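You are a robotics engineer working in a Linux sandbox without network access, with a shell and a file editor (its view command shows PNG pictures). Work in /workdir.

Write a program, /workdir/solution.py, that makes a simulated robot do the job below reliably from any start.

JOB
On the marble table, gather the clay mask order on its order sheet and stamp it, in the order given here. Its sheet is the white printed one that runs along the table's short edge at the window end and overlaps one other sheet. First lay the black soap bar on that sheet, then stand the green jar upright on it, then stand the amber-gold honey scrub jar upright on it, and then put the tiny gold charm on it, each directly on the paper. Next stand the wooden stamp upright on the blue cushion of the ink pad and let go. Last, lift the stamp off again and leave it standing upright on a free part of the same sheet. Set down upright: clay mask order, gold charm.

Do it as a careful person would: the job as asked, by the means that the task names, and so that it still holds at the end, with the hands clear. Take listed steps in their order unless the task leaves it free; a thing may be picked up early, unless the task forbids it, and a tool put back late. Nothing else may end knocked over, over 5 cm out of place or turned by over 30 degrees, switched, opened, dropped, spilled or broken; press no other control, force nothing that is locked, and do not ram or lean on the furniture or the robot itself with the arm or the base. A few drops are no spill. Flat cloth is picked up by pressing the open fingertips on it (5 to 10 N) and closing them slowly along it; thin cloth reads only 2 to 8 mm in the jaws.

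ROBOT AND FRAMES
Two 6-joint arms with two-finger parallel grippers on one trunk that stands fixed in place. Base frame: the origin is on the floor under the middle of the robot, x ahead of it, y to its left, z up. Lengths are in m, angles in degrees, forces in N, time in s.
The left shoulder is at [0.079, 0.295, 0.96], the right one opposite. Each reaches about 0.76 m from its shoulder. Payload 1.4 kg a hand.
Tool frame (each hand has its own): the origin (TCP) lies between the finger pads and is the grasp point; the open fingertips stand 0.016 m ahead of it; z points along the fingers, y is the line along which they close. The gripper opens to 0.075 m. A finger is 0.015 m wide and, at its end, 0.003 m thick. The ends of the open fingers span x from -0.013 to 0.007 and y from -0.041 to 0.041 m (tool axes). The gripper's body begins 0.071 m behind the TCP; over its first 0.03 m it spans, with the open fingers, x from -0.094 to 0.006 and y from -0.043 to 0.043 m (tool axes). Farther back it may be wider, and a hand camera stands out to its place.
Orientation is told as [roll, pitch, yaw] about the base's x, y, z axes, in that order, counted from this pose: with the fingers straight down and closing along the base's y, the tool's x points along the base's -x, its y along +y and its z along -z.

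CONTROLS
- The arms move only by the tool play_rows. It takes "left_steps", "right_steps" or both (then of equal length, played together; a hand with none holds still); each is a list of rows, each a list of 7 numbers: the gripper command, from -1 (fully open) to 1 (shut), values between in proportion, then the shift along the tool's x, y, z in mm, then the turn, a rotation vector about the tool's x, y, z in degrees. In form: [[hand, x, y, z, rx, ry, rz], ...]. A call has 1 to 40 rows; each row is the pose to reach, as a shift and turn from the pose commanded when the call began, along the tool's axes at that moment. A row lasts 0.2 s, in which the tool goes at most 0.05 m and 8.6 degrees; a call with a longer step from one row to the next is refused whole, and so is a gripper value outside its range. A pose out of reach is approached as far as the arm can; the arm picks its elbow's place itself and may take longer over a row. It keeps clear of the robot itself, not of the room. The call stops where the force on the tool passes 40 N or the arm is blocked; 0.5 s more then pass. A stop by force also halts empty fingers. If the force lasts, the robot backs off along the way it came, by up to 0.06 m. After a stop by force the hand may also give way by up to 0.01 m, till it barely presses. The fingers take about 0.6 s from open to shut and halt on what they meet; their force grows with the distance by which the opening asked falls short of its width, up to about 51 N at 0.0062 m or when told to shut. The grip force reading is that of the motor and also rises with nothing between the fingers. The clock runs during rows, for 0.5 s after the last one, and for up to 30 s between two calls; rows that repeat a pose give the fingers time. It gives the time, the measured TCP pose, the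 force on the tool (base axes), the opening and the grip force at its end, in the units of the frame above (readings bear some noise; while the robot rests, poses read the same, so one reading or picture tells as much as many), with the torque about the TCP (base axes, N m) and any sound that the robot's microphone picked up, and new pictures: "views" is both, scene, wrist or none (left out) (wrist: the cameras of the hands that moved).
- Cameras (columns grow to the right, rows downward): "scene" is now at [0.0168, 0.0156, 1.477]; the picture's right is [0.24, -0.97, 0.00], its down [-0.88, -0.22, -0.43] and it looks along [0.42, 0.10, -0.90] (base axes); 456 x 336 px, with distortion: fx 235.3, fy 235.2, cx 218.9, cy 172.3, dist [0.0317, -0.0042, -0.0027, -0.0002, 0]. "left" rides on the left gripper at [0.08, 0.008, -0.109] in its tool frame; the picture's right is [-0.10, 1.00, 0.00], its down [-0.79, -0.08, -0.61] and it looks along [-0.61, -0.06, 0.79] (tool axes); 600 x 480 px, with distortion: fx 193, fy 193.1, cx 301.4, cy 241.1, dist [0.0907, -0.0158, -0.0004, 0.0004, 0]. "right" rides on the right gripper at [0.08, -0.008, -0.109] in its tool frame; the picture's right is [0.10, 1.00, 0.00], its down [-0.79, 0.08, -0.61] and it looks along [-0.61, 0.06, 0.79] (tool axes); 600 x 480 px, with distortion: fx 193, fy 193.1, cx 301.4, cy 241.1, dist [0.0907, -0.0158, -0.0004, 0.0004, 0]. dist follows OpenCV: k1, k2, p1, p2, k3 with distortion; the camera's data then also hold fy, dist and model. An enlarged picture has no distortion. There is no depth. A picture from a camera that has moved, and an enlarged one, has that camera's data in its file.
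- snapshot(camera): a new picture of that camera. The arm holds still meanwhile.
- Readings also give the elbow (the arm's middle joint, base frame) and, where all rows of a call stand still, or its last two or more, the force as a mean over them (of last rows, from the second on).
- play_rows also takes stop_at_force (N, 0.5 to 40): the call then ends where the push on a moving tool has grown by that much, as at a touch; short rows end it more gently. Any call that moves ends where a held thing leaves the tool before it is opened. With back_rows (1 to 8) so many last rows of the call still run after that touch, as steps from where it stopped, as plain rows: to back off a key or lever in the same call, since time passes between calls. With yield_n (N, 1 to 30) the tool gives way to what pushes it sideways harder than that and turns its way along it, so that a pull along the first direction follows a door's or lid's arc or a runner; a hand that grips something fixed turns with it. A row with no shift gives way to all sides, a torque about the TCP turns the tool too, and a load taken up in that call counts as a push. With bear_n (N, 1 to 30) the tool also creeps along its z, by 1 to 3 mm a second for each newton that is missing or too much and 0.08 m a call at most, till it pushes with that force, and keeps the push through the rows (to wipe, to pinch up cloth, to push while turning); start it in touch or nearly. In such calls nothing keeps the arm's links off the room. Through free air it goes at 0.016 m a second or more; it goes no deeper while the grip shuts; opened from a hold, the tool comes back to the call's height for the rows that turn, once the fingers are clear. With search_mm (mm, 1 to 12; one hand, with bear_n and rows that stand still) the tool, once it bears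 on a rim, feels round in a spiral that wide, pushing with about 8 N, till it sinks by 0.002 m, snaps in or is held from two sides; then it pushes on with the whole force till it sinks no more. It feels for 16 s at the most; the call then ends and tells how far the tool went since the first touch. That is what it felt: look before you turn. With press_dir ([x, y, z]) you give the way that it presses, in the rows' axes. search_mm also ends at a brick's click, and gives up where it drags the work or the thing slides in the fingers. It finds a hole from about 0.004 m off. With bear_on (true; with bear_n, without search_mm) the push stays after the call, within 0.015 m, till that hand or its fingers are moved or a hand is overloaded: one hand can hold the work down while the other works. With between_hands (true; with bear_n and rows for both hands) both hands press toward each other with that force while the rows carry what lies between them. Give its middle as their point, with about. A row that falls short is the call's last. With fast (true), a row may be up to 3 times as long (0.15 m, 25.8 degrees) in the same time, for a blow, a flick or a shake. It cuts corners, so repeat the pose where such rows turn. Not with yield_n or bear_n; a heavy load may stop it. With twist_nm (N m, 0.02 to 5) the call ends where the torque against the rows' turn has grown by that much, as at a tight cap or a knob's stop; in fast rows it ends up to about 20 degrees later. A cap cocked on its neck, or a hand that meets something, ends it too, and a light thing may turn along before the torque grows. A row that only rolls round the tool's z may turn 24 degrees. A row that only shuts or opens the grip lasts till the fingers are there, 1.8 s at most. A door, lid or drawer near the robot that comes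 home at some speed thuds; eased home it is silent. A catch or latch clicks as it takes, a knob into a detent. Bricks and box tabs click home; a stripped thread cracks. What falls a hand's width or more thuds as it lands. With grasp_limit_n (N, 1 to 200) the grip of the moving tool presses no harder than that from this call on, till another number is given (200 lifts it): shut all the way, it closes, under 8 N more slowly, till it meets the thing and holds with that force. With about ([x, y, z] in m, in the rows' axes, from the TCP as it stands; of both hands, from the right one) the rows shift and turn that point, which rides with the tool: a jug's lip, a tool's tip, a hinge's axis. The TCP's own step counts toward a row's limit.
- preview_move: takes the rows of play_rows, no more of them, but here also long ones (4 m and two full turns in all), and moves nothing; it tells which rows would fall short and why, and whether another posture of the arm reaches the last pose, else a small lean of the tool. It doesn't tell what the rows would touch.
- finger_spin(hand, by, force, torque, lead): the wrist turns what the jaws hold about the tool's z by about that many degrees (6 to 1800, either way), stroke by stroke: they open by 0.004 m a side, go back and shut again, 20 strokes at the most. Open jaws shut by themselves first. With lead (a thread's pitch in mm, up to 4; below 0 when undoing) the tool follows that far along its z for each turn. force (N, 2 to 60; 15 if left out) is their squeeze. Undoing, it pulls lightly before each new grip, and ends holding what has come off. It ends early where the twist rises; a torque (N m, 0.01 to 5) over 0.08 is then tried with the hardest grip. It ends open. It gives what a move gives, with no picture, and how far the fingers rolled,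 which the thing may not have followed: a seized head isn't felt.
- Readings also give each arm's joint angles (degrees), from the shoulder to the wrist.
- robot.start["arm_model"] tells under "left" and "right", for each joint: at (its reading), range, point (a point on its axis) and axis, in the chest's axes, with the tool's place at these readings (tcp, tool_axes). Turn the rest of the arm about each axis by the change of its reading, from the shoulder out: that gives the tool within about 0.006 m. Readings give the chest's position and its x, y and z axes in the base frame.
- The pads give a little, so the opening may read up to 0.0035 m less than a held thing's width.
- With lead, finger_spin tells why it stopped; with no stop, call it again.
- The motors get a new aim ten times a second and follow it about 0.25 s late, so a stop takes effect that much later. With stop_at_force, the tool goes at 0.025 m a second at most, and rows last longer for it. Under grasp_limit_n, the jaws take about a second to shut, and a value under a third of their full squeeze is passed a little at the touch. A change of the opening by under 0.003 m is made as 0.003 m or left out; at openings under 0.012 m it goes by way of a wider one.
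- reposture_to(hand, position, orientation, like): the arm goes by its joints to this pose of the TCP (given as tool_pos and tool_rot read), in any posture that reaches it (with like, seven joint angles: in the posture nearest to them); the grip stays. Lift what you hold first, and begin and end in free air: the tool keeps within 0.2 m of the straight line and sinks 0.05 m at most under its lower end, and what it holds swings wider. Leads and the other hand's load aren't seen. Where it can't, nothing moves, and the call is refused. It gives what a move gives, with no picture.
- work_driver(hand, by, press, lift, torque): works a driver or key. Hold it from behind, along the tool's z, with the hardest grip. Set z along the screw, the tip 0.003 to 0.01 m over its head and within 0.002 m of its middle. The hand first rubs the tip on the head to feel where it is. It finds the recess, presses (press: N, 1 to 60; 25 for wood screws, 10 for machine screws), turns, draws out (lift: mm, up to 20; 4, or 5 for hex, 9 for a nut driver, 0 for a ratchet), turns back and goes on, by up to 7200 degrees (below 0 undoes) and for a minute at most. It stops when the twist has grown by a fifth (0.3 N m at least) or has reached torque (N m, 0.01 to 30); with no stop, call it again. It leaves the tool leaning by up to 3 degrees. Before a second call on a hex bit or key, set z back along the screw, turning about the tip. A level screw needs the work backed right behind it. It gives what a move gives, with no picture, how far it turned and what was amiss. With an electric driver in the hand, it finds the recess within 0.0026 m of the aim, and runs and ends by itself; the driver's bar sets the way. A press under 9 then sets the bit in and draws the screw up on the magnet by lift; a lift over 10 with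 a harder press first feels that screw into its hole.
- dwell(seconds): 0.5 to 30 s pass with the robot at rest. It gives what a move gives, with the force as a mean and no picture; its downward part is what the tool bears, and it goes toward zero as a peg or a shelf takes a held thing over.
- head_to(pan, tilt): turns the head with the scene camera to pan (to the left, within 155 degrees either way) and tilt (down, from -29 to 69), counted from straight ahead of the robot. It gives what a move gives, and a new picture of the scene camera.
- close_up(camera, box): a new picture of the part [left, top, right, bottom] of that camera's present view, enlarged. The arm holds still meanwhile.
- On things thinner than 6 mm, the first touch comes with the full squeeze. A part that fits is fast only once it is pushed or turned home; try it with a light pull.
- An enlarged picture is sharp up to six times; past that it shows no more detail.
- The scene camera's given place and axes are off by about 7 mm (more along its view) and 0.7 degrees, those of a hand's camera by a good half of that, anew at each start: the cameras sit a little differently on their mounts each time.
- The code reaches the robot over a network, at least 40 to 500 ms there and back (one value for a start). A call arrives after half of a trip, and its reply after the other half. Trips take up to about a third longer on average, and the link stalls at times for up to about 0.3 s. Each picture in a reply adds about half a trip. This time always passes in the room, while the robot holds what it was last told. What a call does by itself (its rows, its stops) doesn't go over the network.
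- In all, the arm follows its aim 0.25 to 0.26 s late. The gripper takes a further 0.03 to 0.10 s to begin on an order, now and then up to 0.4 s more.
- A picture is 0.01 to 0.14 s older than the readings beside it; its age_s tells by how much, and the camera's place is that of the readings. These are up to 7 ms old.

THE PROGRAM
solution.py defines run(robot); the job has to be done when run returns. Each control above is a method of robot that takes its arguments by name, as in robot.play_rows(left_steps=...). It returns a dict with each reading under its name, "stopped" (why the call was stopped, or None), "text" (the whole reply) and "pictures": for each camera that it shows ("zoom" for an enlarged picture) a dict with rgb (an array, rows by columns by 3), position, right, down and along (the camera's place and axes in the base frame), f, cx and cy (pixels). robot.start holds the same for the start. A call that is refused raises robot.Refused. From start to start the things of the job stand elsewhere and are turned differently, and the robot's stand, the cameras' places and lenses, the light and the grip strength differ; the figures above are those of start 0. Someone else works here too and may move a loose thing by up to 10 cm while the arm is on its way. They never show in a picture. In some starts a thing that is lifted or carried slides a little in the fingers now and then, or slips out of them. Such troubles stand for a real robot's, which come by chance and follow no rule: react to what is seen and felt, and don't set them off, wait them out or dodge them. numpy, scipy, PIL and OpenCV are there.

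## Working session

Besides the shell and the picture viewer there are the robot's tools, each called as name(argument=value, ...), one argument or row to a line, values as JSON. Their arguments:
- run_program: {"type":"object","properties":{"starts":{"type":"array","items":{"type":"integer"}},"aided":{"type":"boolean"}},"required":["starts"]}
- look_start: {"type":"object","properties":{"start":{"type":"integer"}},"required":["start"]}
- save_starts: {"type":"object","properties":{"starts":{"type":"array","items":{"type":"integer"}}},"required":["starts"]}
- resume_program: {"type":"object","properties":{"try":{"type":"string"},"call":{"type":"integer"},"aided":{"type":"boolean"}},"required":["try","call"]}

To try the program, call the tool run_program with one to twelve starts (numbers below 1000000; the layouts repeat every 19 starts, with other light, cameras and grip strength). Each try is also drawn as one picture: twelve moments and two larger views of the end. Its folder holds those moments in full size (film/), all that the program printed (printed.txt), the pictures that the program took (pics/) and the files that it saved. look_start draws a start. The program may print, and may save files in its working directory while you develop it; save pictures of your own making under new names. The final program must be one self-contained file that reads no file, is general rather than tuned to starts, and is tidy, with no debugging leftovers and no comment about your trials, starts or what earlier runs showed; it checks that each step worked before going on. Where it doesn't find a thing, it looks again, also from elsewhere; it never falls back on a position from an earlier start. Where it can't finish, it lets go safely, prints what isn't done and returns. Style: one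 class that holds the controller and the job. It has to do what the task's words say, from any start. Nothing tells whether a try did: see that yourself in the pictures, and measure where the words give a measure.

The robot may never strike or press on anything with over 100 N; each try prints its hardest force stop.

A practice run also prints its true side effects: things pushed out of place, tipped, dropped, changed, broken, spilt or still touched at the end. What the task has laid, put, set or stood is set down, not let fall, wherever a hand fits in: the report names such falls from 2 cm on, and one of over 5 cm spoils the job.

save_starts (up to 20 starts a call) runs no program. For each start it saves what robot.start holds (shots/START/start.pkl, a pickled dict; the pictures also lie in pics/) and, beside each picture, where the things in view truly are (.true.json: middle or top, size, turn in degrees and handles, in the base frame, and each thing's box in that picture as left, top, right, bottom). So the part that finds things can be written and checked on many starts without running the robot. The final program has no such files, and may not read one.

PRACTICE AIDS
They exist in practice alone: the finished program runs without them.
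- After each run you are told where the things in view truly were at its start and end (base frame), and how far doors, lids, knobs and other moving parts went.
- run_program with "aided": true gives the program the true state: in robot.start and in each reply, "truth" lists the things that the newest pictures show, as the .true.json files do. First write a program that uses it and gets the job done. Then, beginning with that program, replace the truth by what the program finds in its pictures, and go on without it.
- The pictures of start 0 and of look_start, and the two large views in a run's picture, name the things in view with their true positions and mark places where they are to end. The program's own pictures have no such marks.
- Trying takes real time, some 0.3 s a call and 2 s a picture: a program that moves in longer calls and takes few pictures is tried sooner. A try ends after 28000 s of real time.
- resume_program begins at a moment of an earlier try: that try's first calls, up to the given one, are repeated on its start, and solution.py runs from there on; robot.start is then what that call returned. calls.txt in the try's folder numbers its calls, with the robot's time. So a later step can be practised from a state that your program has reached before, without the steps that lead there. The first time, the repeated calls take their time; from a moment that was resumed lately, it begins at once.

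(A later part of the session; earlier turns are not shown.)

```bash
cd /workdir; cat src/10_head.py src/20_shapes.py src/45_hand.py src/50_plan.py
```

```text
"""Gather the clay mask order on its order sheet, ink the stamp and stand it on the sheet.

The head camera maps the table. Each hand camera is matched against that map to learn where
its hand truly is, because the joint readings are off by degrees. Grips and set-down places
are chosen together, so that the hand and its low-hanging camera stay clear of everything.
"""
import itertools
from types import SimpleNamespace as Record

import cv2
import numpy as np
from scipy.spatial import ConvexHull
from scipy.spatial.transform import Rotation

TABLE_Z = 0.76
TABLE_SIZE = (2.2, 1.156, 0.025)
UP = np.array([0.0, 0.0, 1.0])
FINGERS_DOWN = np.diag([-1.0, 1.0, -1.0])


# ---------------------------------------------------------------- geometry

def unit(v):
    return v / np.maximum(np.linalg.norm(v, axis=-1, keepdims=True), 1e-12)


def turn(rotvec):
    return Rotation.from_rotvec(rotvec).as_matrix()


def turn_about(axis, angle):
    """Rotation matrices about the x (0), y (1) or z (2) axis."""
    return turn(np.multiply.outer(angle, np.eye(3)[axis]))


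def turn_between(start, end):
    """Rotation vector, in the base frame, that takes one orientation to another."""
    return Rotation.from_matrix(end @ start.T).as_rotvec()


def yaw_of(rot):
    return np.arctan2(rot[1, 0], rot[0, 0])


def wrap(angle, period=2 * np.pi):
    return (angle + period / 2) % period - period / 2


def grid(*axes):
    return np.stack(np.meshgrid(*axes, indexing="ij"), -1).reshape(-1, len(axes))


def on_table(xy, height=0.0):
    xy = np.asarray(xy, float)[..., :2]
    return np.concatenate([xy, np.full(xy.shape[:-1] + (1,), TABLE_Z + height)], -1)


def to_world(body, points):
    return points @ body.rot.T + body.pos


def to_local(body, points):
    return (points - body.pos) @ body.rot


def carried(motion, body):
    """A copy of a body, taken along by a rigid motion."""
    return Record(**{**vars(body), "pos": to_world(motion, body.pos), "rot": motion.rot @ body.rot})


def motion_between(start, end):
    rot = end.rot @ start.rot.T
    return Record(pos=end.pos - rot @ start.pos, rot=rot)


# ---------------------------------------------------------------- shapes of the things

# Colours as logs of ratios to the marble: (brightness, blue over red, green over red), and their spread.
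# The lids have a second shade, for when they mirror something dark.
PAINTS = {
    "marble": ((-0.05, 0.0, 0.0), (0.25, 0.09, 0.06)),
    "paper": ((0.12, 0.24, 0.07), (0.25, 0.09, 0.06)),
    "plain": ((0.0, 0.1, 0.03), (0.3, 0.22, 0.1)),
    "mat": ((-0.5, 0.0, -0.03), (0.2, 0.12, 0.06)),
    "black": ((-1.25, 0.08, 0.0), (0.4, 0.2, 0.1)),
    "band": ((0.05, 0.09, 0.05), (0.3, 0.15, 0.1)),
    "lid": ((-0.7, -0.5, -0.11), (0.4, 0.17, 0.08), (-2.0, -0.45, -0.2), (0.5, 0.3, 0.25)),
    "green": ((-0.3, 0.16, 0.22), (0.35, 0.2, 0.1)),
    "amber": ((-0.6, -0.95, -0.2), (0.35, 0.27, 0.12)),
    "label": ((-0.1, 0.22, 0.07), (0.35, 0.18, 0.08)),
    "gold": ((-0.4, -0.62, -0.14), (0.35, 0.27, 0.1)),
    "wood": ((-0.4, -0.48, -0.19), (0.3, 0.17, 0.08)),
    "blue": ((-0.6, 1.14, 0.49), (0.4, 0.35, 0.2)),
}
# Which way brightness, redness and blueness change on entering a paint from its surroundings.
CONTRASTS = {
    "paper": (0.25, 0.0, 0.97), "mat": (-1.0, 0.0, 0.0), "black": (-1.0, 0.0, 0.0),
    "gold": (-0.4, 0.2, -0.9), "wood": (-0.4, 0.3, -0.85), "blue": (0.0, -0.3, 0.95),
}


def solid(points, paint=None, step=0.002, is_round=False):
    """A convex solid, with points along its edges and the two face normals at each."""
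    hull = ConvexHull(points)
    normals = hull.equations[:, :3]
    edges = []
    for face, (corners, neighbours) in enumerate(zip(hull.simplices, hull.neighbors)):
        for k, other in enumerate(neighbours):
            if other > face and normals[face] @ normals[other] < 0.99999:
                a, b = hull.points[np.delete(corners, k)]
                count = int(np.linalg.norm(b - a) / step) + 1
                edges += [(a + (b - a) * (i + 0.5) / count, unit(b - a), normals[face], normals[other])
                          for i in range(count)]
    at, along, one, two = np.array(edges).transpose(1, 0, 2)
    corners = hull.points[hull.vertices]
    centre = corners.mean(0)
    return Record(corners=corners, planes=np.unique(hull.equations.round(6), axis=0), centre=centre,
                  radius=np.linalg.norm(corners - centre, axis=1).max(), paint=paint, is_round=is_round,
                  at=at, along=along, faces=(one, two))


def block(length, width, bottom, top, paint=None, x=0.0, y=0.0, bevel=0.0, step=0.002):
    half = np.array([length, width, top - bottom]) / 2
    signs = grid(*[(-1, 1)] * 3)
    corners = np.vstack([signs * (half - bevel * (1 - axis)) for axis in np.eye(3)])
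    return solid(corners + [x, y, (top + bottom) / 2], paint, step)


def lathed(profile, paint=None, sides=28, step=0.002):
    """A solid of revolution from (radius, height) pairs."""
    angles = np.arange(sides) * 2 * np.pi / sides
    return solid(np.array([(r * np.cos(a), r * np.sin(a), z) for r, z in profile for a in angles]), paint, step, True)


def jar_shape(height, paint):
    return Record(period=0.0, key="lid", key_height=height, solids=[
        lathed([(0.023, 0.0), (0.0243, 0.002), (0.0243, height - 0.013)], paint),
        lathed([(0.0265, height - 0.014), (0.0265, height - 0.0008)]),
        lathed([(0.026, height - 0.0007), (0.026, height - 0.0003)], "lid")])


def sheet_shape(level):
    return Record(solids=[block(0.21, 0.297, level, level + 0.0002, "paper")])


# period: the turn after which a thing looks the same (0 if round); key: the paint that gives it away.
SHAPES = {
    "table": Record(solids=[block(*TABLE_SIZE[:2], -TABLE_SIZE[2], 0.0, x=TABLE_SIZE[0] / 2, step=0.004)]),
    "order sheet": sheet_shape(0.0001),
    "other sheet": sheet_shape(0.0007),
    "soap": Record(period=np.pi, key="black", key_height=0.02, solids=[
        block(0.08, 0.055, 0.0, 0.024, "black", bevel=0.002),
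        block(0.034, 0.0556, 0.0003, 0.0243, "band", bevel=0.002)]),
    "green jar": jar_shape(0.052, "green"),
    "amber jar": jar_shape(0.056, "amber"),
    "cream jar": jar_shape(0.054, "label"),
    "charm": Record(period=0.0, key="gold", key_height=0.005, solids=[
        lathed([(0.0055, 0.0), (0.0053, 0.0015), (0.0037, 0.005)], "gold", 16, 0.001),
        lathed([(0.0038, 0.004), (0.0032, 0.0102), (0.0018, 0.012)], "gold", 16, 0.001),
        lathed([(0.003, 0.0125), (0.003, 0.019)], "open", 8)]),
    "stamp": Record(period=np.pi, key="wood", key_height=0.03, solids=[
        block(0.062, 0.029, 0.003, 0.021, "wood", bevel=0.0015),
        block(0.058, 0.025, 0.0, 0.003, "open"),
        lathed([(0.0075, 0.019), (0.0066, 0.042)], "wood", 16),
        lathed([(0.0066, 0.039), (0.0115, 0.053), (0.0142, 0.063), (0.012, 0.074), (0.004, 0.077)], "wood", 20)]),
    "ink pad": Record(period=2 * np.pi, key="blue", key_height=0.014, solids=[
        block(0.1, 0.062, 0.01, 0.014, "blue"),
        block(0.11, 0.072, 0.0, 0.007, "black", y=0.072),
        *[block(0.11, 0.003, 0.0, 0.016, "black", y=y) for y in (-0.0345, 0.0345)],
        *[block(0.003, 0.072, 0.0, 0.016, "black", x=x) for x in (-0.0535, 0.0535)]]),
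}


def thing_at(name, xy, yaw=0.0):
    return Record(name=name, solids=SHAPES[name].solids, pos=on_table(xy), rot=turn_about(2, yaw))



# ---------------------------------------------------------------- the arms and hands

SHOULDERS = {"left": np.array([0.06, 0.3, 0.96]), "right": np.array([0.06, -0.3, 0.96])}
# For heading, shoulder, elbow and the three wrist joints: the axis, and the link that follows.
LINKS = ((2, (0.02, 0.0, 0.0)), (1, (0.0, 0.0, 0.264)), (1, (-0.06, 0.0, 0.245)),
         (1, (0.0, 0.0, 0.074)), (0, (0.0, 0.0, 0.0)), (2, (0.044, 0.0, 0.1663)))
STRAIGHT_ELBOW = np.arctan2(0.06, 0.245)
JOINT_RANGES = np.radians([[-140, -85, 34, -86, -86, -116], [140, 115, 170, 86, 86, 116]])
# How far friction leaves each joint behind its command: at half a metre of reach, and per metre more.
FRICTION = np.radians([[0.09, 0.75, 0.5, 0.33, 0.35, 0.28], [0.0, 1.8, 1.0, 0.0, 0.0, 0.0]])
# What the readings miss: six joint offsets, a shift of the whole arm, a turn and a shift of the hand.
ERROR_SPREAD = np.array([0.015, 0.025, 0.025, 0.07, 0.03, 0.04] + [0.008] * 3 + [0.008] * 3 + [0.003] * 3)
ERROR_DRIFT = np.array([0.002, 0.003, 0.003, 0.005, 0.004, 0.004] + [0.001] * 3 + [0.002] * 3 + [0.0005] * 3)
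FULL_OPENING = 0.075
FINGERTIP = np.array([0.0065, 0.0017, 0.0141])  # the tip of its silhouette in the tool frame, with y counted from the pad
# Sections of a finger: z, x of its back edge, thickness.
FINGER = ((0.016, -0.007, 0.003), (0.006, -0.014, 0.005), (-0.005, -0.023, 0.008), (-0.017, -0.033, 0.014),
          (-0.03, -0.046, 0.021), (-0.046, -0.094, 0.027), (-0.062, -0.094, 0.03))


def leaning(heading, tilt, cant=0.0):
    """The tool's orientation with the fingers tilted forward along a heading, and canted sideways."""
    return turn_about(2, heading) @ turn_about(0, cant) @ turn_about(1, -tilt) @ FINGERS_DOWN


def tool_pose(side, joints, errors=np.zeros(15)):
    pos, rot = SHOULDERS[side] + errors[6:9], np.eye(3)
    for k, (axis, link) in enumerate(LINKS):
        rot = rot @ turn_about(axis, joints[..., k] + errors[k])
        pos = pos + rot @ link
    return Record(pos=pos + rot @ errors[12:], rot=rot @ turn(errors[9:12]))


def joints_for(side, pos, rot, errors=np.zeros(15)):
    """Joint readings that bring the tool to poses, or toward them with the elbow just past its range."""
    rot = rot @ turn(-errors[9:12])
    wrist = pos - rot @ (errors[12:] + LINKS[5][1]) - SHOULDERS[side] - errors[6:9]
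    heading = np.arctan2(wrist[..., 1], wrist[..., 0])
    local = turn_about(2, -heading) @ rot
    pitch = np.arctan2(local[..., 0, 2], local[..., 2, 2]) % (2 * np.pi)
    out = np.hypot(wrist[..., 0], wrist[..., 1]) - LINKS[0][1][0] - LINKS[3][1][2] * np.sin(pitch)
    up = wrist[..., 2] - LINKS[3][1][2] * np.cos(pitch)
    upper, lower = np.linalg.norm([LINKS[1][1], LINKS[2][1]], axis=1)
    bend = np.arccos(np.clip((out ** 2 + up ** 2 - upper ** 2 - lower ** 2) / (2 * upper * lower), -1, 1))
    bend = np.maximum(bend, JOINT_RANGES[0, 2] - 0.02 - STRAIGHT_ELBOW + errors[2])
    shoulder = np.arctan2(out, up) - np.arctan2(lower * np.sin(bend), upper + lower * np.cos(bend))
    elbow = bend + STRAIGHT_ELBOW
    return np.stack([heading, shoulder, elbow, pitch - shoulder - elbow, -np.arcsin(np.clip(local[..., 1, 2], -1, 1)),
                     np.arctan2(local[..., 1, 0], local[..., 1, 1])], -1) - errors[:6]


def joint_margin(joints):
    return np.minimum(joints - JOINT_RANGES[0], JOINT_RANGES[1] - joints).min(-1)


def twist_between(start, end):
    return np.concatenate([turn_between(start.rot, end.rot), end.pos - start.pos])


def error_rates(side, joints, errors):
    """How the tool turns and shifts with each of the errors; the first six are also the joints' rates."""
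    pose = tool_pose(side, joints, errors)
    return np.transpose([twist_between(pose, tool_pose(side, joints, errors + 1e-5 * step)) / 1e-5
                         for step in np.eye(len(errors))])


def finger_points(opening, side):
    return np.array([(x, side * (opening / 2 + y), z) for z, back, thickness in FINGER for y in (0.0, thickness)
                     for x in np.linspace(back, 0.0065, 2 + int(-back / 0.025))])


def hand_balls(opening):
    """The hand as balls in the tool frame: x, y, z and radius."""
    palm = grid(np.linspace(-0.094, 0.006, 5), np.linspace(-0.043, 0.043, 5), [-0.071])
    points = np.vstack([finger_points(opening, -1), finger_points(opening, 1), palm])
    camera = [(0.085, y, -0.117, 0.018) for y in (-0.008, 0.008)] + [(x, 0.0, -0.109, 0.008) for x in (0.02, 0.04, 0.06)]
    motors = [(-0.044, 0.0, -0.105, 0.035), (-0.044, 0.0, -0.165, 0.06), (0.03, 0.0, -0.17, 0.03)]
    return np.vstack([np.column_stack([points, np.zeros(len(points))]), camera, motors])


def mask_hand(view, tool, opening):
    """Mark the pixels of a hand camera's view that show the hand itself."""
    for side in (-1, 1):
        finger = finger_points(opening, side)
        for part in (finger[finger[:, 2] > -0.02], finger[finger[:, 2] < -0.01]):
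            paint_hull(view.blind, project(view, to_world(tool, part)), 1)
    paint_hull(view.blind, project(view, to_world(tool, grid((-0.094, 0.008), (-0.05, 0.05), (-0.06, -0.112)))), 1)
    view.blind = cv2.dilate(view.blind, np.ones((7, 7)))


def fingertip_shift(views, mount):
    """Where the TCP is seen in the tool frame, or None: the open fingers are what stays dark in all views."""
    lightness = np.max([view.rgb.mean(-1) for view in views], axis=0)
    camera, zoom, seen = Record(**{**vars(views[0]), **vars(mount)}), 4, []
    tips = np.array([FINGERTIP * [1, side, 1] + [0, side * FULL_OPENING / 2, 0] for side in (-1, 1)])
    for expected in project(camera, tips):
        window = np.dstack(np.meshgrid(*[np.arange(-30, 30, 1 / zoom)] * 2)) + expected
        patch = sample(lightness, window, cv2.INTER_CUBIC)
        dark, light = np.percentile(patch, [2, 60])
        _, labels, stats, _ = cv2.connectedComponentsWithStats((patch < (dark + light) / 2).astype(np.uint8))
        finger = np.bincount(labels[-1], minlength=2)[1:].argmax() + 1
        if light < 1.6 * dark or finger >= len(stats) or stats[finger, cv2.CC_STAT_TOP] == 0:
            return None
        row, below = stats[finger, cv2.CC_STAT_TOP], np.array([1, 4, 8, 12])
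        sections = labels[np.minimum(row + zoom * below, len(labels) - 1)] == finger
        if (np.abs(sections.sum(1) / zoom / (3.3 + below) - 1) > 0.3).any():  # not the taper of a finger
            return None
        seen.append([window[row, sections[0], 0].mean(), window[row, 0, 1] - 0.3])
    shift = np.zeros(3)
    for _ in range(4):
        misfit = (seen - project(camera, tips + shift)).ravel()
        rates = [(project(camera, tips + shift + 1e-5 * axis) - project(camera, tips + shift)).ravel() / 1e-5
                 for axis in np.eye(3)]
        shift += np.linalg.lstsq(np.transpose(rates), misfit, rcond=None)[0]
    return shift if np.abs(misfit).max() < 2.0 and np.linalg.norm(shift) < 0.04 else None


# ---------------------------------------------------------------- choosing grips and places

# anchor: the point of the tool that comes to that height on the thing's axis; floor: least height of the
# fingertips, which at 0 rest on the table; width: of the thing between the pads; opening: of the fingers on
# their way down and up; tolerance: how far off the hand may be when it shuts.
JAR_GRIP = dict(anchor=(0, 0, 0.002), floor=0.004, width=0.053, opening=0.075, force=25, tolerance=0.006)
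GRIPS = {
    "soap": Record(**{**JAR_GRIP, "width": 0.055, "floor": 0.005}, height=0.012),
    "green jar": Record(**JAR_GRIP, height=0.04),
    "amber jar": Record(**JAR_GRIP, height=0.044),
    "charm": Record(anchor=(0.002, 0, 0.014), floor=0.0, width=0.01, opening=0.032, force=10, tolerance=0.004, height=0.0),
    "stamp": Record(**{**JAR_GRIP, "width": 0.028, "opening": 0.055}, height=0.057),
}
TRUNK = Record(name="trunk", pos=np.zeros(3), rot=np.eye(3), solids=[block(0.3, 0.8, 0.8, 0.95, step=1.0)])
TRAVEL_HEIGHT = 0.11  # of the empty hand's lowest point above the table
FAR = 0.04  # clearances beyond this aren't told apart


def balls_of(thing):
    """Points all over a thing, as balls in its frame."""
    points = np.vstack([part.at for part in thing.solids])
    points = points[np.argsort(-np.linalg.norm(points - points.mean(0), axis=1))]
    points = points[np.unique(points // 0.014, axis=0, return_index=True)[1]]
    return np.column_stack([points, np.zeros(len(points))])


def placed(balls, pos, rot):
    """Balls at one or many poses."""
    centres = balls[:, :3] @ np.swapaxes(rot, -1, -2) + pos[..., None, :]
    return np.concatenate([centres, np.broadcast_to(balls[:, 3:], centres.shape[:-1] + (1,))], -1).astype(np.float32)


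def outside(thing, part, points, upright_faces_only=False):
    """How far points lie outside a part of a thing, at the least."""
    local = to_local(thing, points)
    if part.is_round:
        low, high = part.corners.min(0), part.corners.max(0)
        gaps = np.stack([np.hypot(local[..., 0], local[..., 1]) - high[0],
                         np.maximum(low[2] - local[..., 2], local[..., 2] - high[2])])
        return np.linalg.norm(np.maximum(gaps, 0), axis=0) + np.minimum(gaps.max(0), 0)
    planes = part.planes[np.abs(part.planes[:, 2]) < 0.01] if upright_faces_only else part.planes
    return (local @ planes[:, :3].T + planes[:, 3]).max(-1)


def clearance(balls, things):
    """The least gap between each set of balls and the things."""
    gaps = np.full(balls.shape[:-1], FAR)
    for thing in things:
        corners = to_world(thing, np.vstack([part.corners for part in thing.solids]))
        low, high = corners.min(0), corners.max(0)
        near = np.ones(gaps.shape, bool)
        for axis in range(3):
            near &= np.abs(balls[..., axis] - (low + high)[axis] / 2) < (high - low)[axis] / 2 + FAR + balls[..., 3]
        close = balls[near]
        for part in thing.solids:
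            gaps[near] = np.minimum(gaps[near], outside(thing, part, close[:, :3]) - close[:, 3])
    return gaps.min(-1)


def height_of(balls):
    """Height of the lowest of each set of balls above the table."""
    return (balls[..., 2] - balls[..., 3]).min(-1) - TABLE_Z


def room_on(surface, covers, points):
    """How far each set of points stays inside a surface and away from the flat things that cover it."""
    room = -outside(surface, surface.solids[0], points, True)
    for cover in covers:
        room = np.minimum(room, outside(cover, cover.solids[0], points, True))
    return room.min(-1)


def shortfall(value, least, ample):
    """A cost that is nothing from an ample value on, ten near the least, and prohibitive below that."""
    return np.where(value < least, np.inf, 10 * np.clip((ample - value) / (ample - least), 0, 1) ** 2)


def posture_cost(arm, pos, rot):
    """Joints near their ends, an outstretched elbow and a hand turned far aside all cost."""
    joints = joints_for(arm.side, pos, rot, arm.errors)
    raised = joints_for(arm.side, pos + TRAVEL_HEIGHT * UP, rot, arm.errors)
    raised[..., 2] = joints[..., 2]
    margin = np.minimum(joint_margin(joints), joint_margin(raised))
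    return (0.4 * shortfall(margin, 0.0, 0.15) + 0.2 * shortfall(joints[..., 2], 0.0, 1.2)
            + 0.6 * (joints[..., 5] + arm.errors[5]) ** 2)


def hand_cost(hand, pos, rot, obstacles):
    """The cost of the hand's nearness to things, and of its camera's nearness to the table."""
    balls = placed(hand, pos, rot)
    return (shortfall(clearance(balls, obstacles), 0.004, 0.022)
            + shortfall(height_of(balls[:, hand[:, 3] > 0]), 0.003, 0.018))


def subset(options, keep):
    return Record(**{key: values[keep] for key, values in vars(options).items()})


def cheapest(ways, count):
    """The cheapest few possible ways at each spot."""
    order = np.lexsort([ways.cost, ways.spot])
    rank = np.arange(len(order)) - np.searchsorted(ways.spot[order], ways.spot[order])
    return subset(ways, order[(rank < count) & np.isfinite(ways.cost[order])])


def grips_on(thing, arm, obstacles, random, count=2500):
    """Tool poses that take a thing, with their costs."""
    grip, radial = GRIPS[thing.name], thing.pos - SHOULDERS[arm.side]
    tilt = np.radians(random.uniform(-15, 53, count))
    heading = np.arctan2(radial[1], radial[0]) + np.clip(random.normal(0, 0.8, count), -2, 2)
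    skew, cant, along = np.zeros((3, count))
    if thing.name == "soap":
        skew, cant, along = np.clip(random.normal(0, 0.5, (3, count)), -1, 1) * [[0.28], [0.14], [0.018]]
        heading += wrap(yaw_of(thing.rot) - heading, np.pi) + skew
    rot = leaning(heading, tilt, cant)
    pos = thing.pos + grip.height * UP + along[:, None] * thing.rot[:, 0] - rot @ grip.anchor
    hand = hand_balls(grip.opening)
    pos[:, 2] += np.maximum(grip.floor - height_of(placed(hand[hand[:, 3] == 0], pos, rot)), 0)
    cost = (posture_cost(arm, pos, rot) + (tilt - 0.2) ** 2
            + (skew / 0.14) ** 2 + (cant / 0.08) ** 2 + (along / 0.014) ** 2)
    grips = subset(Record(pos=pos, rot=rot, yaw=yaw_of(thing.rot) + skew, cost=cost), np.isfinite(cost))
    grips.cost += hand_cost(hand, grips.pos, grips.rot, obstacles)
    return subset(grips, np.isfinite(grips.cost))


def transfers(thing, arm, grips, surface, covers, obstacles, random, count=15000):
    """Ways to set a thing, taken by one of some grips, down on a surface; the cheapest few at each spot."""
    corners = surface.solids[0].corners
    spots = grid(*[np.arange(-(n // 0.012), n // 0.012 + 1) * 0.012 for n in corners.max(0)[:2]], [corners[:, 2].max()])
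    spots = to_world(surface, spots)
    spots = spots[room_on(surface, covers, spots[:, None]) > 0.018]
    odds = np.exp(-(grips.cost - grips.cost.min()) / 2)
    grip, spot = random.choice(len(odds), count, p=odds / odds.sum()), random.integers(len(spots), size=count)
    spin = random.uniform(-1, 1, count) * random.choice([0.5, 2.0], count)
    swing = turn_about(2, spin)
    ways = Record(spot=spot, place=spots[spot], yaw=grips.yaw[grip] + spin, side=np.full(count, arm.side, object),
                  grip_pos=grips.pos[grip], grip_rot=grips.rot[grip], rot=swing @ grips.rot[grip],
                  pos=spots[spot] + np.einsum("nij,nj->ni", swing, grips.pos[grip] - thing.pos))
    ways.cost = (grips.cost[grip] + posture_cost(arm, ways.pos, ways.rot) + 0.3 * spin ** 2
                 + 3 * np.linalg.norm(ways.place - thing.pos, axis=1))
    ways = subset(ways, np.isfinite(ways.cost))
    ways.balls = placed(balls_of(thing), ways.place, turn_about(2, ways.yaw))
    ways.cost += shortfall(room_on(surface, covers, ways.balls[..., :3]), 0.003, 0.022)
    ways = cheapest(ways, 20)
    hand = hand_balls(GRIPS[thing.name].opening)
    others = [other for other in obstacles if other is not surface]
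    ways.cost += hand_cost(hand, ways.pos, ways.rot, obstacles) + shortfall(clearance(ways.balls, others), 0.004, 0.022)
    ways = cheapest(ways, 4)
    ways.balls = np.concatenate([ways.balls, placed(hand, ways.pos, ways.rot),
                                 placed(hand, ways.grip_pos, ways.grip_rot)], axis=1)
    return ways


def set_down_as(name, way):
    thing = thing_at(name, way.place, way.yaw)
    thing.pos = way.place.copy()
    return thing


def best_first_way(names, choices, width=16):
    """Of the ways for each of some steps, the first one of the sequence that crowds its things least."""
    plans = [Record(cost=0.0, things={}, first=None)]
    for name, ways in zip(names, choices):
        gaps, grown = {}, []
        for plan in plans:
            others = [thing for thing in plan.things.values() if thing.name != name]
            for thing in others:
                if id(thing) not in gaps:
                    gaps[id(thing)] = clearance(ways.balls, [thing])
            gap = np.min([gaps[id(thing)] for thing in others] + [np.full(len(ways.cost), FAR)], axis=0)
            cost = plan.cost + ways.cost + np.minimum(shortfall(gap, 0.004, 0.022), 40)
            for _ in range(6):
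                way = subset(ways, cost.argmin())
                grown.append(Record(cost=cost.min(), first=plan.first or way,
                                    things={**plan.things, name: set_down_as(name, way)}))
                cost[np.linalg.norm(ways.place - way.place, axis=1) < 0.02] += 1000
        plans = sorted(grown, key=lambda plan: plan.cost)[:width]
    return plans[0].first
```

```bash
cd /workdir; cat src/30_vision.py src/40_find.py
```

```text
# ---------------------------------------------------------------- pictures

def view_of(picture):
    """A picture with its camera as a body whose x, y, z are right, down and along."""
    rgb = np.asarray(picture["rgb"], np.float32)
    axes = np.array([picture["right"], picture["down"], picture["along"]], float).T
    return Record(rgb=rgb, pos=np.array(picture["position"], float), rot=Rotation.from_matrix(axes).as_matrix(),
                  focal=np.array([picture["f"], picture.get("fy", picture["f"])]),
                  centre=np.array([picture["cx"], picture["cy"]]), dist=picture.get("dist", np.zeros(5)),
                  blind=np.zeros(rgb.shape[:2], np.uint8))


def project(view, points):
    """Pixels of points; those behind or far beside the camera land outside the picture."""
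    local = to_local(view, points)
    xy = local[..., :2] / np.maximum(local[..., 2:], 1e-6)
    r2 = (xy ** 2).sum(-1, keepdims=True)
    k1, k2, p1, p2 = view.dist[:4]
    near = np.minimum(r2, 4.0)
    skew = np.array([p2, p1]) * near + 2 * xy * np.clip(xy @ [p2, p1], -0.1, 0.1)[..., None]
    return np.clip((xy * (1 + k1 * near + k2 * near ** 2) + skew) * view.focal + view.centre, -1e4, 1e4)


def pixel_on_table(view, pixels, height=0.0):
    """Where pixels of an undistorted view meet a level above the table."""
    xy = (np.asarray(pixels, float) - view.centre) / view.focal
    rays = np.concatenate([xy, np.ones(xy.shape[:-1] + (1,))], -1) @ view.rot.T
    return view.pos + rays * (TABLE_Z + height - view.pos[2]) / rays[..., 2:]


def sample(image, pixels, mode=cv2.INTER_LINEAR, outside=0.0):
    """Image values at a two-dimensional array of pixels."""
    return cv2.remap(image, pixels.astype(np.float32), None, mode,
                     borderMode=cv2.BORDER_CONSTANT, borderValue=(outside,) * 3)


def is_blind(view, pixels):
    return sample(view.blind, pixels[None], cv2.INTER_NEAREST, 1)[0] > 0


def paint_hull(image, pixels, value):
    cv2.fillConvexPoly(image, cv2.convexHull(np.round(pixels * 8).astype(np.int32)), value, shift=3)


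def matched_exposure(colours, reference, usable):
    """Colours regraded so that their levels are those of the same pixels in a reference."""
    lightness = reference.mean(1)
    light = usable & (lightness >= 0.8 * np.percentile(lightness[usable], 90))
    ours, theirs = (np.median(pixels[light][::7], axis=0) for pixels in (colours, reference))
    return colours * theirs / np.maximum(ours, 1.0)


def top_view(views, cell, x_range=(0.16, 1.2), y_range=(-0.7, 0.76)):
    """Pictures taken from one place, stitched as a camera there would see them looking straight down."""
    eye = views[0].pos
    shape = (int(np.ptp(x_range) / cell), int(np.ptp(y_range) / cell))
    top = Record(pos=eye.copy(), rot=np.array([[0.0, -1, 0], [-1, 0, 0], [0, 0, -1]]), dist=np.zeros(5),
                 focal=np.full(2, (eye[2] - TABLE_Z) / cell), cell=cell,
                 centre=np.array([y_range[1] - eye[1], x_range[1] - eye[0]]) / cell,
                 rgb=np.zeros(shape + (3,), np.float32), blind=np.ones(shape, np.uint8))
    points = pixel_on_table(top, np.dstack(np.meshgrid(np.arange(shape[1]), np.arange(shape[0]))))
    for view in sorted(views, key=lambda v: v.focal[0]):
        pixels = project(view, points)
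        inside = ((pixels > 2) & (pixels < np.array(view.blind.shape[::-1]) - 3)).all(-1)
        colours = np.clip(sample(view.rgb, pixels, cv2.INTER_CUBIC)[inside], 0, 255)
        if not top.blind[inside].all():
            colours = matched_exposure(colours, top.rgb[inside], top.blind[inside] == 0)
        top.rgb[inside] = colours
        top.blind[inside] = sample(view.blind, pixels, cv2.INTER_NEAREST)[inside]
    return top


def read_colours(view, bare=True):
    """Express a top view's colours relative to the marble, which is most of its bare, light area.

    Where the picture is burnt out, the lost channels are put back: as paper if all are lost, else as marble.
    """
    lightness, bare, burnt = view.rgb.mean(-1), bare & (view.blind == 0), view.rgb > 246
    light = bare & (lightness > 0.75 * np.percentile(lightness[bare], 90))
    sound = light & ~burnt.any(-1)
    hue = np.median(view.rgb[sound if sound.sum() > 0.03 * light.sum() else light], axis=0)
    marble = hue / hue[2] * np.median(view.rgb[light, 2])
    rgb = np.where(burnt, np.maximum(view.rgb, hue / hue[2] * view.rgb[..., 2:]), view.rgb)
    logs = np.log((rgb + 8) / (marble + 8))
    view.colours = np.dstack([logs.mean(-1), logs[..., 2] - logs[..., 0], logs[..., 1] - logs[..., 0]])
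    view.colours[burnt.all(-1)] = PAINTS["paper"][0]
    view.likeness = {}


def likeness(view, paint):
    """How much each pixel looks like a paint, from 0 to 1."""
    if paint not in view.likeness:
        shades = np.array(PAINTS[paint], np.float32).reshape(-1, 2, 3)
        misfit = np.min([(((view.colours - mean) / spread) ** 2).sum(-1) for mean, spread in shades], axis=0)
        view.likeness[paint] = (view.blind == 0) / (1 + (misfit / 3) ** 3)
    return view.likeness[paint]


# ---------------------------------------------------------------- matching outlines to pictures

def hidden_by(part, eye, points):
    """Whether a solid lies between the eye and each point, all in the solid's frame."""
    hidden = np.zeros(len(points), bool)
    rays = points - eye
    length = np.linalg.norm(rays, axis=1)
    close = np.linalg.norm(np.cross(rays, part.centre - eye), axis=1) < part.radius * length
    slope = rays[close] @ part.planes[:, :3].T
    crossing = -(part.planes[:, :3] @ eye + part.planes[:, 3]) / np.where(np.abs(slope) < 1e-12, 1e-12, slope)
    enter = np.where(slope < 0, crossing, 0.0).max(1, initial=0.0)
    leave = np.where(slope >= 0, crossing, 1.0).min(1, initial=1.0)
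    hidden[close] = (leave - enter) * length[close] > 0.0002
    return hidden


def outline(view, things, spacing=4.0):
    """The things' visible silhouettes: points, pixels, outward directions and expected contrasts."""
    found, parts = [], [(k, part) for k, thing in enumerate(things) for part in thing.solids]
    for number, (k, part) in enumerate(parts):
        rays = to_local(things[k], view.pos) - part.at
        rim = np.flatnonzero(np.prod([(rays * face).sum(1) for face in part.faces], axis=0) < 0)
        points = to_world(things[k], part.at[rim])
        pixels = project(view, points)
        if len(rim) == 0 or part.paint == "open":
            continue
        keep = np.flatnonzero(~is_blind(view, pixels))
        keep = keep[np.unique((pixels[keep] // spacing) @ [1, 1e4], return_index=True)[1]]
        rim = rim[keep]
        across = np.cross(part.along[rim], rays[rim])
        across *= np.sign((across * (part.faces[0][rim] + part.faces[1][rim])).sum(1))[:, None]
        found.append(np.column_stack([points[keep], part.along[rim] @ things[k].rot.T, unit(across) @ things[k].rot.T,
                                      np.tile([*CONTRASTS.get(part.paint, (0, 0, 0)), k, number], (len(rim), 1))]))
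    rows = np.vstack(found + [np.zeros((0, 14))])
    for number, (k, part) in enumerate(parts):
        covered = hidden_by(part, to_local(things[k], view.pos), to_local(things[k], rows[:, :3]))
        rows = rows[~covered | (rows[:, 13] == number)]
    points = rows[:, :3]
    pixels = project(view, points)
    slopes = np.stack([(project(view, points + 1e-5 * axis) - pixels) / 1e-5 for axis in np.eye(3)], -1)
    along = unit(np.einsum("nij,nj->ni", slopes, rows[:, 3:6]))
    normals = along[:, ::-1] * [1, -1]
    normals *= np.sign(np.einsum("ni,nij,nj->n", normals, slopes, rows[:, 6:9]))[:, None]
    return Record(points=points, pixels=pixels, normals=normals, slopes=slopes, contrasts=rows[:, 9:12],
                  owners=rows[:, 12].astype(int))


def tones(view):
    """Brightness, redness and blueness, in which edges are sought."""
    if not hasattr(view, "tones"):
        mix = np.array([[0.33, 0.34, 0.33], [1.0, -1.0, 0.0], [-0.7, -0.7, 1.4]], np.float32)
        view.tones = cv2.GaussianBlur(view.rgb @ mix.T, (0, 0), 0.7)
    return view.tones


def edge_strength(inward_change, contrasts):
    """Strength of colour changes (..., point, tone); signed where the contrast is known."""
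    return np.where(contrasts.any(1), np.maximum((inward_change * contrasts).sum(-1), 0),
                    np.linalg.norm(inward_change, axis=-1))


def edge_offsets(view, line, reach):
    """For each outline point, the offset of the nearest clear edge and whether there is one."""
    steps = np.arange(-reach - 2, reach + 2.1, 0.5)
    pixels = line.pixels + steps[:, None, None] * line.normals
    profile = sum(sample(tones(view), pixels + side * line.normals[:, ::-1] * [1, -1]) for side in (-1.5, 0, 1.5)) / 3
    strength = edge_strength(profile[:-4] - profile[4:], line.contrasts)
    before, here, after = strength[:-2], strength[1:-1], strength[2:]
    steps = steps[3:-3]
    merit = ((here >= before) & (here > after) & (here > 5)) * here / (here + 25)
    merit = merit * np.exp(-(steps[:, None] / reach) ** 2)
    best = merit.argmax(0), np.arange(len(line.pixels))
    bend = np.minimum(before[best] - 2 * here[best] + after[best], -1e-6)
    seen = (merit[best] > 0) & ~sample(view.blind, pixels, cv2.INTER_NEAREST, 1).any(0)
    return steps[best[0]] + np.clip(0.25 * (before[best] - after[best]) / bend, -0.5, 0.5), seen


def freedom(body, spread, pivot=None):
    """Leave for a body to move. spread: deviations of its turn and shift, or a root of their covariance."""
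    root = np.diag(spread)[:, np.flatnonzero(spread)] if np.ndim(spread) == 1 else spread
    return Record(body=body, root=root, pivot=(body.pos if pivot is None else pivot).copy(),
                  pos=body.pos.copy(), rot=body.rot.copy(), amount=np.zeros(root.shape[1]))


def move_bodies(freedoms, amounts):
    for free in freedoms:
        free.amount, amounts = amounts[:len(free.amount)], amounts[len(free.amount):]
        twist = free.root @ free.amount
        spin = turn(twist[:3])
        free.body.pos, free.body.rot = free.pivot + twist[3:] + spin @ (free.pos - free.pivot), spin @ free.rot


def pixel_rates(view, things, line, freedoms):
    """How the outline's pixels move with each of the freedoms: (point, 2, freedom)."""
    columns = []
    for free in freedoms:
        lever = line.points - free.pivot - (free.root @ free.amount)[3:]
        rates = np.concatenate([np.cross(lever[:, None], line.slopes), line.slopes], -1) @ free.root
        moved = -1.0 if free.body is view else np.array([t is free.body for t in things])[line.owners, None, None]
        columns.append(rates * moved)
    return np.concatenate(columns, -1)


def search_edges(view, things, freedoms, blurs):
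    """Coarse match: draw many poses, keep those whose outlines fall on blurred edges, and narrow down."""
    random = np.random.default_rng(0)
    mean = np.concatenate([free.amount for free in freedoms])
    root = 1.2 * np.eye(len(mean))
    for blur in blurs:
        line = outline(view, things, max(5.0, 1.2 * blur))
        if len(line.points) < 10:
            return
        smooth = cv2.GaussianBlur(tones(view), (0, 0), blur)
        slopes = [cv2.Sobel(smooth, -1, *order, scale=blur * 2.5 / 8) * (view.blind == 0)[..., None].astype(np.float32)
                  for order in ((1, 0), (0, 1))]
        steps = random.standard_normal((1200, len(mean))) @ root.T
        pixels = line.pixels + np.einsum("nik,mk->mni", pixel_rates(view, things, line, freedoms), steps)
        inward = -sum(sample(slope, pixels) * line.normals[:, k, None].astype(np.float32) for k, slope in enumerate(slopes))
        strength = edge_strength(inward, line.contrasts.astype(np.float32))
        merit = 300 * (strength / (strength + 30)).mean(1) - ((mean + steps) ** 2).sum(1) / 2
        best = steps[np.argsort(-merit)[:60]]
        mean = mean + best.mean(0)
        root = np.linalg.cholesky(1.3 * np.atleast_2d(np.cov(best.T)) + 0.05 * root @ root.T)
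        move_bodies(freedoms, mean)


def fit_edges(view, things, freedoms, reaches=(6, 4, 3, 3)):
    """Fine match by least squares. Gives the share of each outline that lies on an edge, and the covariance."""
    amounts = np.concatenate([free.amount for free in freedoms])
    fit = Record(support={thing.name: 0.0 for thing in things}, points={thing.name: 0 for thing in things},
                 share=0.0, covariance=np.eye(len(amounts)))
    for reach in reaches:
        line = outline(view, things)
        if len(line.points) < 4:
            return fit
        offsets, seen = edge_offsets(view, line, reach)
        rates = np.einsum("ni,nik->nk", line.normals, pixel_rates(view, things, line, freedoms))
        scale = np.linalg.norm(np.einsum("ni,nij->nj", line.normals, line.slopes), axis=1)
        noise = np.hypot(0.4, 0.0004 * scale)
        step = np.zeros(len(amounts))
        for slack in (reach / 2, reach / 4, reach / 6):
            weights = seen / (1 + ((offsets - rates @ step) / np.hypot(noise, slack)) ** 2) ** 2 / (3 * noise) ** 2
            fit.covariance = np.linalg.inv(rates.T * weights @ rates + np.eye(len(amounts)))
            step = fit.covariance @ (rates.T * weights @ offsets - amounts)
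        amounts = amounts + step
        move_bodies(freedoms, amounts)
    close = seen & (np.abs(offsets - rates @ step) < 0.5 + 2 * noise)
    fit.share = close.mean()
    for k, thing in enumerate(things):
        fit.points[thing.name] = int((line.owners == k).sum())
        fit.support[thing.name] = close[line.owners == k].sum() / max(fit.points[thing.name], 1)
    return fit


# ---------------------------------------------------------------- finding things in a top view

SLIDING = np.array([0, 0, 0.1, 0.01, 0.01, 0])
JARS = ("green jar", "amber jar", "cream jar")


def find_table(top):
    """The table, with its origin in the middle of the near short edge."""
    surface = cv2.GaussianBlur((top.colours[..., 0] > -0.45).astype(np.float32), (0, 0), 0.006 / top.cell)
    usable = cv2.erode(1 - top.blind, np.ones((3, 3)), iterations=int(0.02 / top.cell), borderValue=0) > 0
    rise = -np.dstack(np.gradient(surface))
    rows, columns = np.nonzero(usable & (np.linalg.norm(rise, axis=-1) > 30 * top.cell))
    points, inward = pixel_on_table(top, np.column_stack([columns, rows]))[:, :2], unit(rise[rows, columns])
    bins, width = np.arange(-1.5, 1.5, 0.005), TABLE_SIZE[1]
    options = []
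    for yaw in np.radians(np.arange(-80, 80, 0.5)):
        ahead, left = turn_about(2, yaw)[:2, :2].T

        def votes(facing, places):
            return np.convolve(np.histogram(places[inward @ facing > 0.97], bins)[0], [1, 2, 3, 2, 1], "same")

        near = votes(ahead, points @ ahead)
        right_side, left_side = votes(left, points @ left + width / 2), votes(-left, points @ left - width / 2)
        sides = np.max([np.roll(right_side, wider) + np.roll(left_side, -wider) - abs(wider)
                        for wider in range(-5, 6)], axis=0)
        origin = ahead * (bins[near.argmax()] + 0.015) + left * (bins[sides.argmax()] + 0.0025)
        options.append((near.max() + 0.5 * sides.max(), yaw, origin))
    _, yaw, origin = max(options, key=lambda option: option[0])
    return thing_at("table", origin, yaw)


def table_margin(table, points):
    """How far points lie inside the table's edges."""
    local = to_local(table, points)
    return np.minimum(local[..., 0], TABLE_SIZE[1] / 2 - np.abs(local[..., 1]))


def find_sheet(name, top, table, paper, marble, yaws, depths):
    """The sheet that best covers paper and is fringed by marble, some way in from the table's near edge."""
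    cell, options = 0.003, []
    xs, ys = np.arange(depths[0] - 0.2, depths[1] + 0.2, cell), np.arange(-0.7, 0.7, cell)
    places = to_world(table, grid(xs, ys, [0.0])).reshape(len(xs), len(ys), 3)
    paper, marble = (sample(mask.astype(np.float32), project(top, places)) for mask in (paper, marble))
    allowed = ((xs > depths[0]) & (xs < depths[1]))[:, None]
    for yaw in np.radians(yaws):
        inside = np.zeros((135, 135), np.float32)
        paint_hull(inside, (SHAPES[name].solids[0].corners @ turn_about(2, yaw).T)[:, 1::-1] / cell + 67, 1.0)
        fringe = cv2.dilate(inside, np.ones((5, 5))) - inside
        scores = allowed * (cv2.filter2D(paper - 4 * marble, -1, inside / inside.sum())
                            + cv2.filter2D(marble, -1, fringe / fringe.sum()))
        best = np.unravel_index(scores.argmax(), scores.shape)
        options.append((scores[best], places[best], yaw))
    score, place, yaw = max(options, key=lambda option: option[0])
    return thing_at(name, place, yaw_of(table.rot) + yaw) if score > 0.5 else None


def silhouette(view, things, grow=0):
    mask = np.zeros(view.blind.shape, np.uint8)
    for thing in things:
        for part in thing.solids:
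            paint_hull(mask, project(view, to_world(thing, part.corners)), 1)
    return cv2.dilate(mask, np.ones((2 * grow + 1,) * 2, np.uint8))


def find_sheets(top, table):
    """The order sheet, which runs along the near edge, and the sheet that overlaps it."""
    paper, marble = likeness(top, "paper"), likeness(top, "marble")
    paper, marble = paper > np.maximum(marble, 0.5), marble > np.maximum(paper, 0.5)
    order = find_sheet("order sheet", top, table, paper, marble, np.arange(-24, 25, 1.0), (0.1, 0.3))
    if order is None:
        return None
    rest = paper & (silhouette(top, [order]) == 0)
    other = find_sheet("other sheet", top, table, rest, marble, np.arange(60, 121, 1.0), (0.2, 0.5))
    return None if other is None else [order, other]


def find_mat(top, table):
    """The placemat, a landmark for the hand cameras: the largest patch of its colour on the table."""
    size = int(0.012 / top.cell)
    mask = cv2.morphologyEx((likeness(top, "mat") > 0.4).astype(np.uint8), cv2.MORPH_OPEN, np.ones((size, size)))
    contours = cv2.findContours(mask, cv2.RETR_EXTERNAL, cv2.CHAIN_APPROX_NONE)[0]
    for contour in sorted(contours, key=cv2.contourArea, reverse=True):
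        rim = pixel_on_table(top, cv2.approxPolyDP(cv2.convexHull(contour), 1.0, True)[:, 0], 0.002)
        if cv2.contourArea(contour) * top.cell ** 2 > 0.03 and table_margin(table, rim).min() > 0.03:
            middle = on_table(rim.mean(0))
            part = solid(np.vstack([rim - 0.0005 * UP, rim + 0.0005 * UP]) - middle, "mat")
            mat = Record(name="placemat", solids=[part], pos=middle, rot=np.eye(3))
            line = outline(top, [mat], 2.0)
            offsets, seen = edge_offsets(top, line, 4)
            pixels, normals = (line.pixels + offsets[:, None] * line.normals)[seen], line.normals[seen]
            part.at = to_local(mat, pixel_on_table(top, pixels, 0.002))
            outward = unit(pixel_on_table(top, pixels + normals) - pixel_on_table(top, pixels))
            part.along, part.faces = np.cross(outward, UP), (UP + 0.001 * outward, 0.001 * outward - UP)
            return mat
    return None


def match_paints(top, thing, taken, shift):
    """Slide a thing by up to some pixels to where the picture best shows its paints; gives the score."""
    parts = sorted(thing.solids, key=lambda part: -np.linalg.norm(to_world(thing, part.centre) - top.pos))
    hulls = [project(top, to_world(thing, part.corners)) for part in parts]
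    low = np.floor(np.vstack(hulls).min(0)).astype(int) - 6
    size = np.ceil(np.vstack(hulls).max(0)).astype(int) + 7 - low
    paints = ["plain"] + sorted({part.paint for part in parts if part.paint in PAINTS})
    labels = np.full(size[::-1], 255, np.uint8)
    for part, hull in zip(parts, hulls):
        paint_hull(labels, hull - low, paints.index(part.paint) if part.paint in PAINTS else 254)
    near, far = (cv2.dilate((labels != 255).astype(np.uint8), np.ones((n, n))) for n in (5, 11))
    labels[far > near] = 0
    window = np.dstack(np.meshgrid(*[np.arange(a - shift, a + n + shift) for a, n in zip(low, size)]))
    scores, count = 1.0, 0
    for k, paint in enumerate(paints):
        stencil = (labels == k).astype(np.float32)
        if stencil.sum() > 8:
            seen = sample(likeness(top, paint).astype(np.float32), window, cv2.INTER_NEAREST)
            if paint == "plain":
                seen = np.maximum(seen, 0.7 * sample(taken, window, cv2.INTER_NEAREST), dtype=np.float32)
            scores = scores * np.maximum(cv2.matchTemplate(seen, stencil, cv2.TM_CCORR) / stencil.sum(), 0)
            count += 1
    row, column = np.unravel_index(scores.argmax(), scores.shape)
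    pixel = project(top, thing.pos)
    thing.pos = thing.pos + pixel_on_table(top, pixel + [column - shift, row - shift]) - pixel_on_table(top, pixel)
    return scores[row, column] ** (1 / count)


def find_thing(name, top, table, others, expected=None):
    """A thing standing on the table, where it is expected or else away from the other things, or None."""
    shape, small = SHAPES[name], name == "charm"
    taken = silhouette(top, others, 1)
    hints = cv2.GaussianBlur((likeness(top, shape.key) * (1 - taken)).astype(np.float32), (0, 0),
                             (0.002 if small else 0.005) / top.cell)
    if small:
        hints *= cv2.blur(likeness(top, "plain").astype(np.float32), (int(0.035 / top.cell),) * 2) > 0.5
    rows, columns = np.nonzero((hints > 0.25) & (hints == cv2.dilate(hints, np.ones((int(0.04 / top.cell),) * 2))))
    seeds = pixel_on_table(top, np.column_stack([columns, rows]), shape.key_height)
    usable = (table_margin(table, seeds) > 0.003) & (np.linalg.norm(seeds[:, :2], axis=1) < 1.0)
    options = []
    for seed in seeds[usable][np.argsort(-hints[rows, columns][usable])[:12]]:
        for yaw in np.arange(0, max(shape.period, 0.1), np.radians(10)):
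            thing = thing_at(name, seed, yaw)
            thing.score = match_paints(top, thing, taken, int((0.006 if small else 0.04) / top.cell))
            free = not sample(taken, project(top, thing.pos + shape.key_height * UP)[None, None], cv2.INTER_NEAREST)
            if free and table_margin(table, thing.pos) > 0:
                options.append(thing)
    if expected is not None:
        thing = Record(**vars(expected))
        thing.score = 1.3 * match_paints(top, thing, taken, int(0.005 / top.cell))
        options.append(thing)
    for thing in sorted(options, key=lambda thing: -thing.score):
        rivals = [thing_at(other, thing.pos) for other in JARS if name in JARS and other != name]
        if thing.score > max([0.45] + [match_paints(top, rival, taken, int(0.005 / top.cell)) for rival in rivals]):
            return thing
    return None


def find_clutter(top, table, known):
    """Boxes around whatever else is on the table and doesn't look like marble or paper."""
    cells = np.dstack(np.meshgrid(*[np.arange(n) for n in top.blind.shape[::-1]]))
    places = pixel_on_table(top, cells)
    odd = (top.colours[..., 1] < -0.3) | (top.colours[..., 1] > 0.6) | (top.colours[..., 0] < -0.8)
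    odd &= (table_margin(table, places) > 0.012) & (np.linalg.norm(places[..., :2], axis=-1) < 1.05)
    odd &= (top.blind == 0) & (silhouette(top, known, int(0.01 / top.cell)) == 0)
    odd = cv2.morphologyEx(odd.astype(np.uint8), cv2.MORPH_OPEN, np.ones((int(0.012 / top.cell),) * 2))
    clutter = []
    for contour in cv2.findContours(odd, cv2.RETR_EXTERNAL, cv2.CHAIN_APPROX_NONE)[0]:
        rim = pixel_on_table(top, contour[:, 0])
        middle = on_table(rim.mean(0))
        clutter.append(Record(name="clutter", pos=middle, rot=np.eye(3),
                              solids=[solid(np.vstack([rim, rim + 0.05 * UP]) - middle, step=1.0)]))
    return clutter
```

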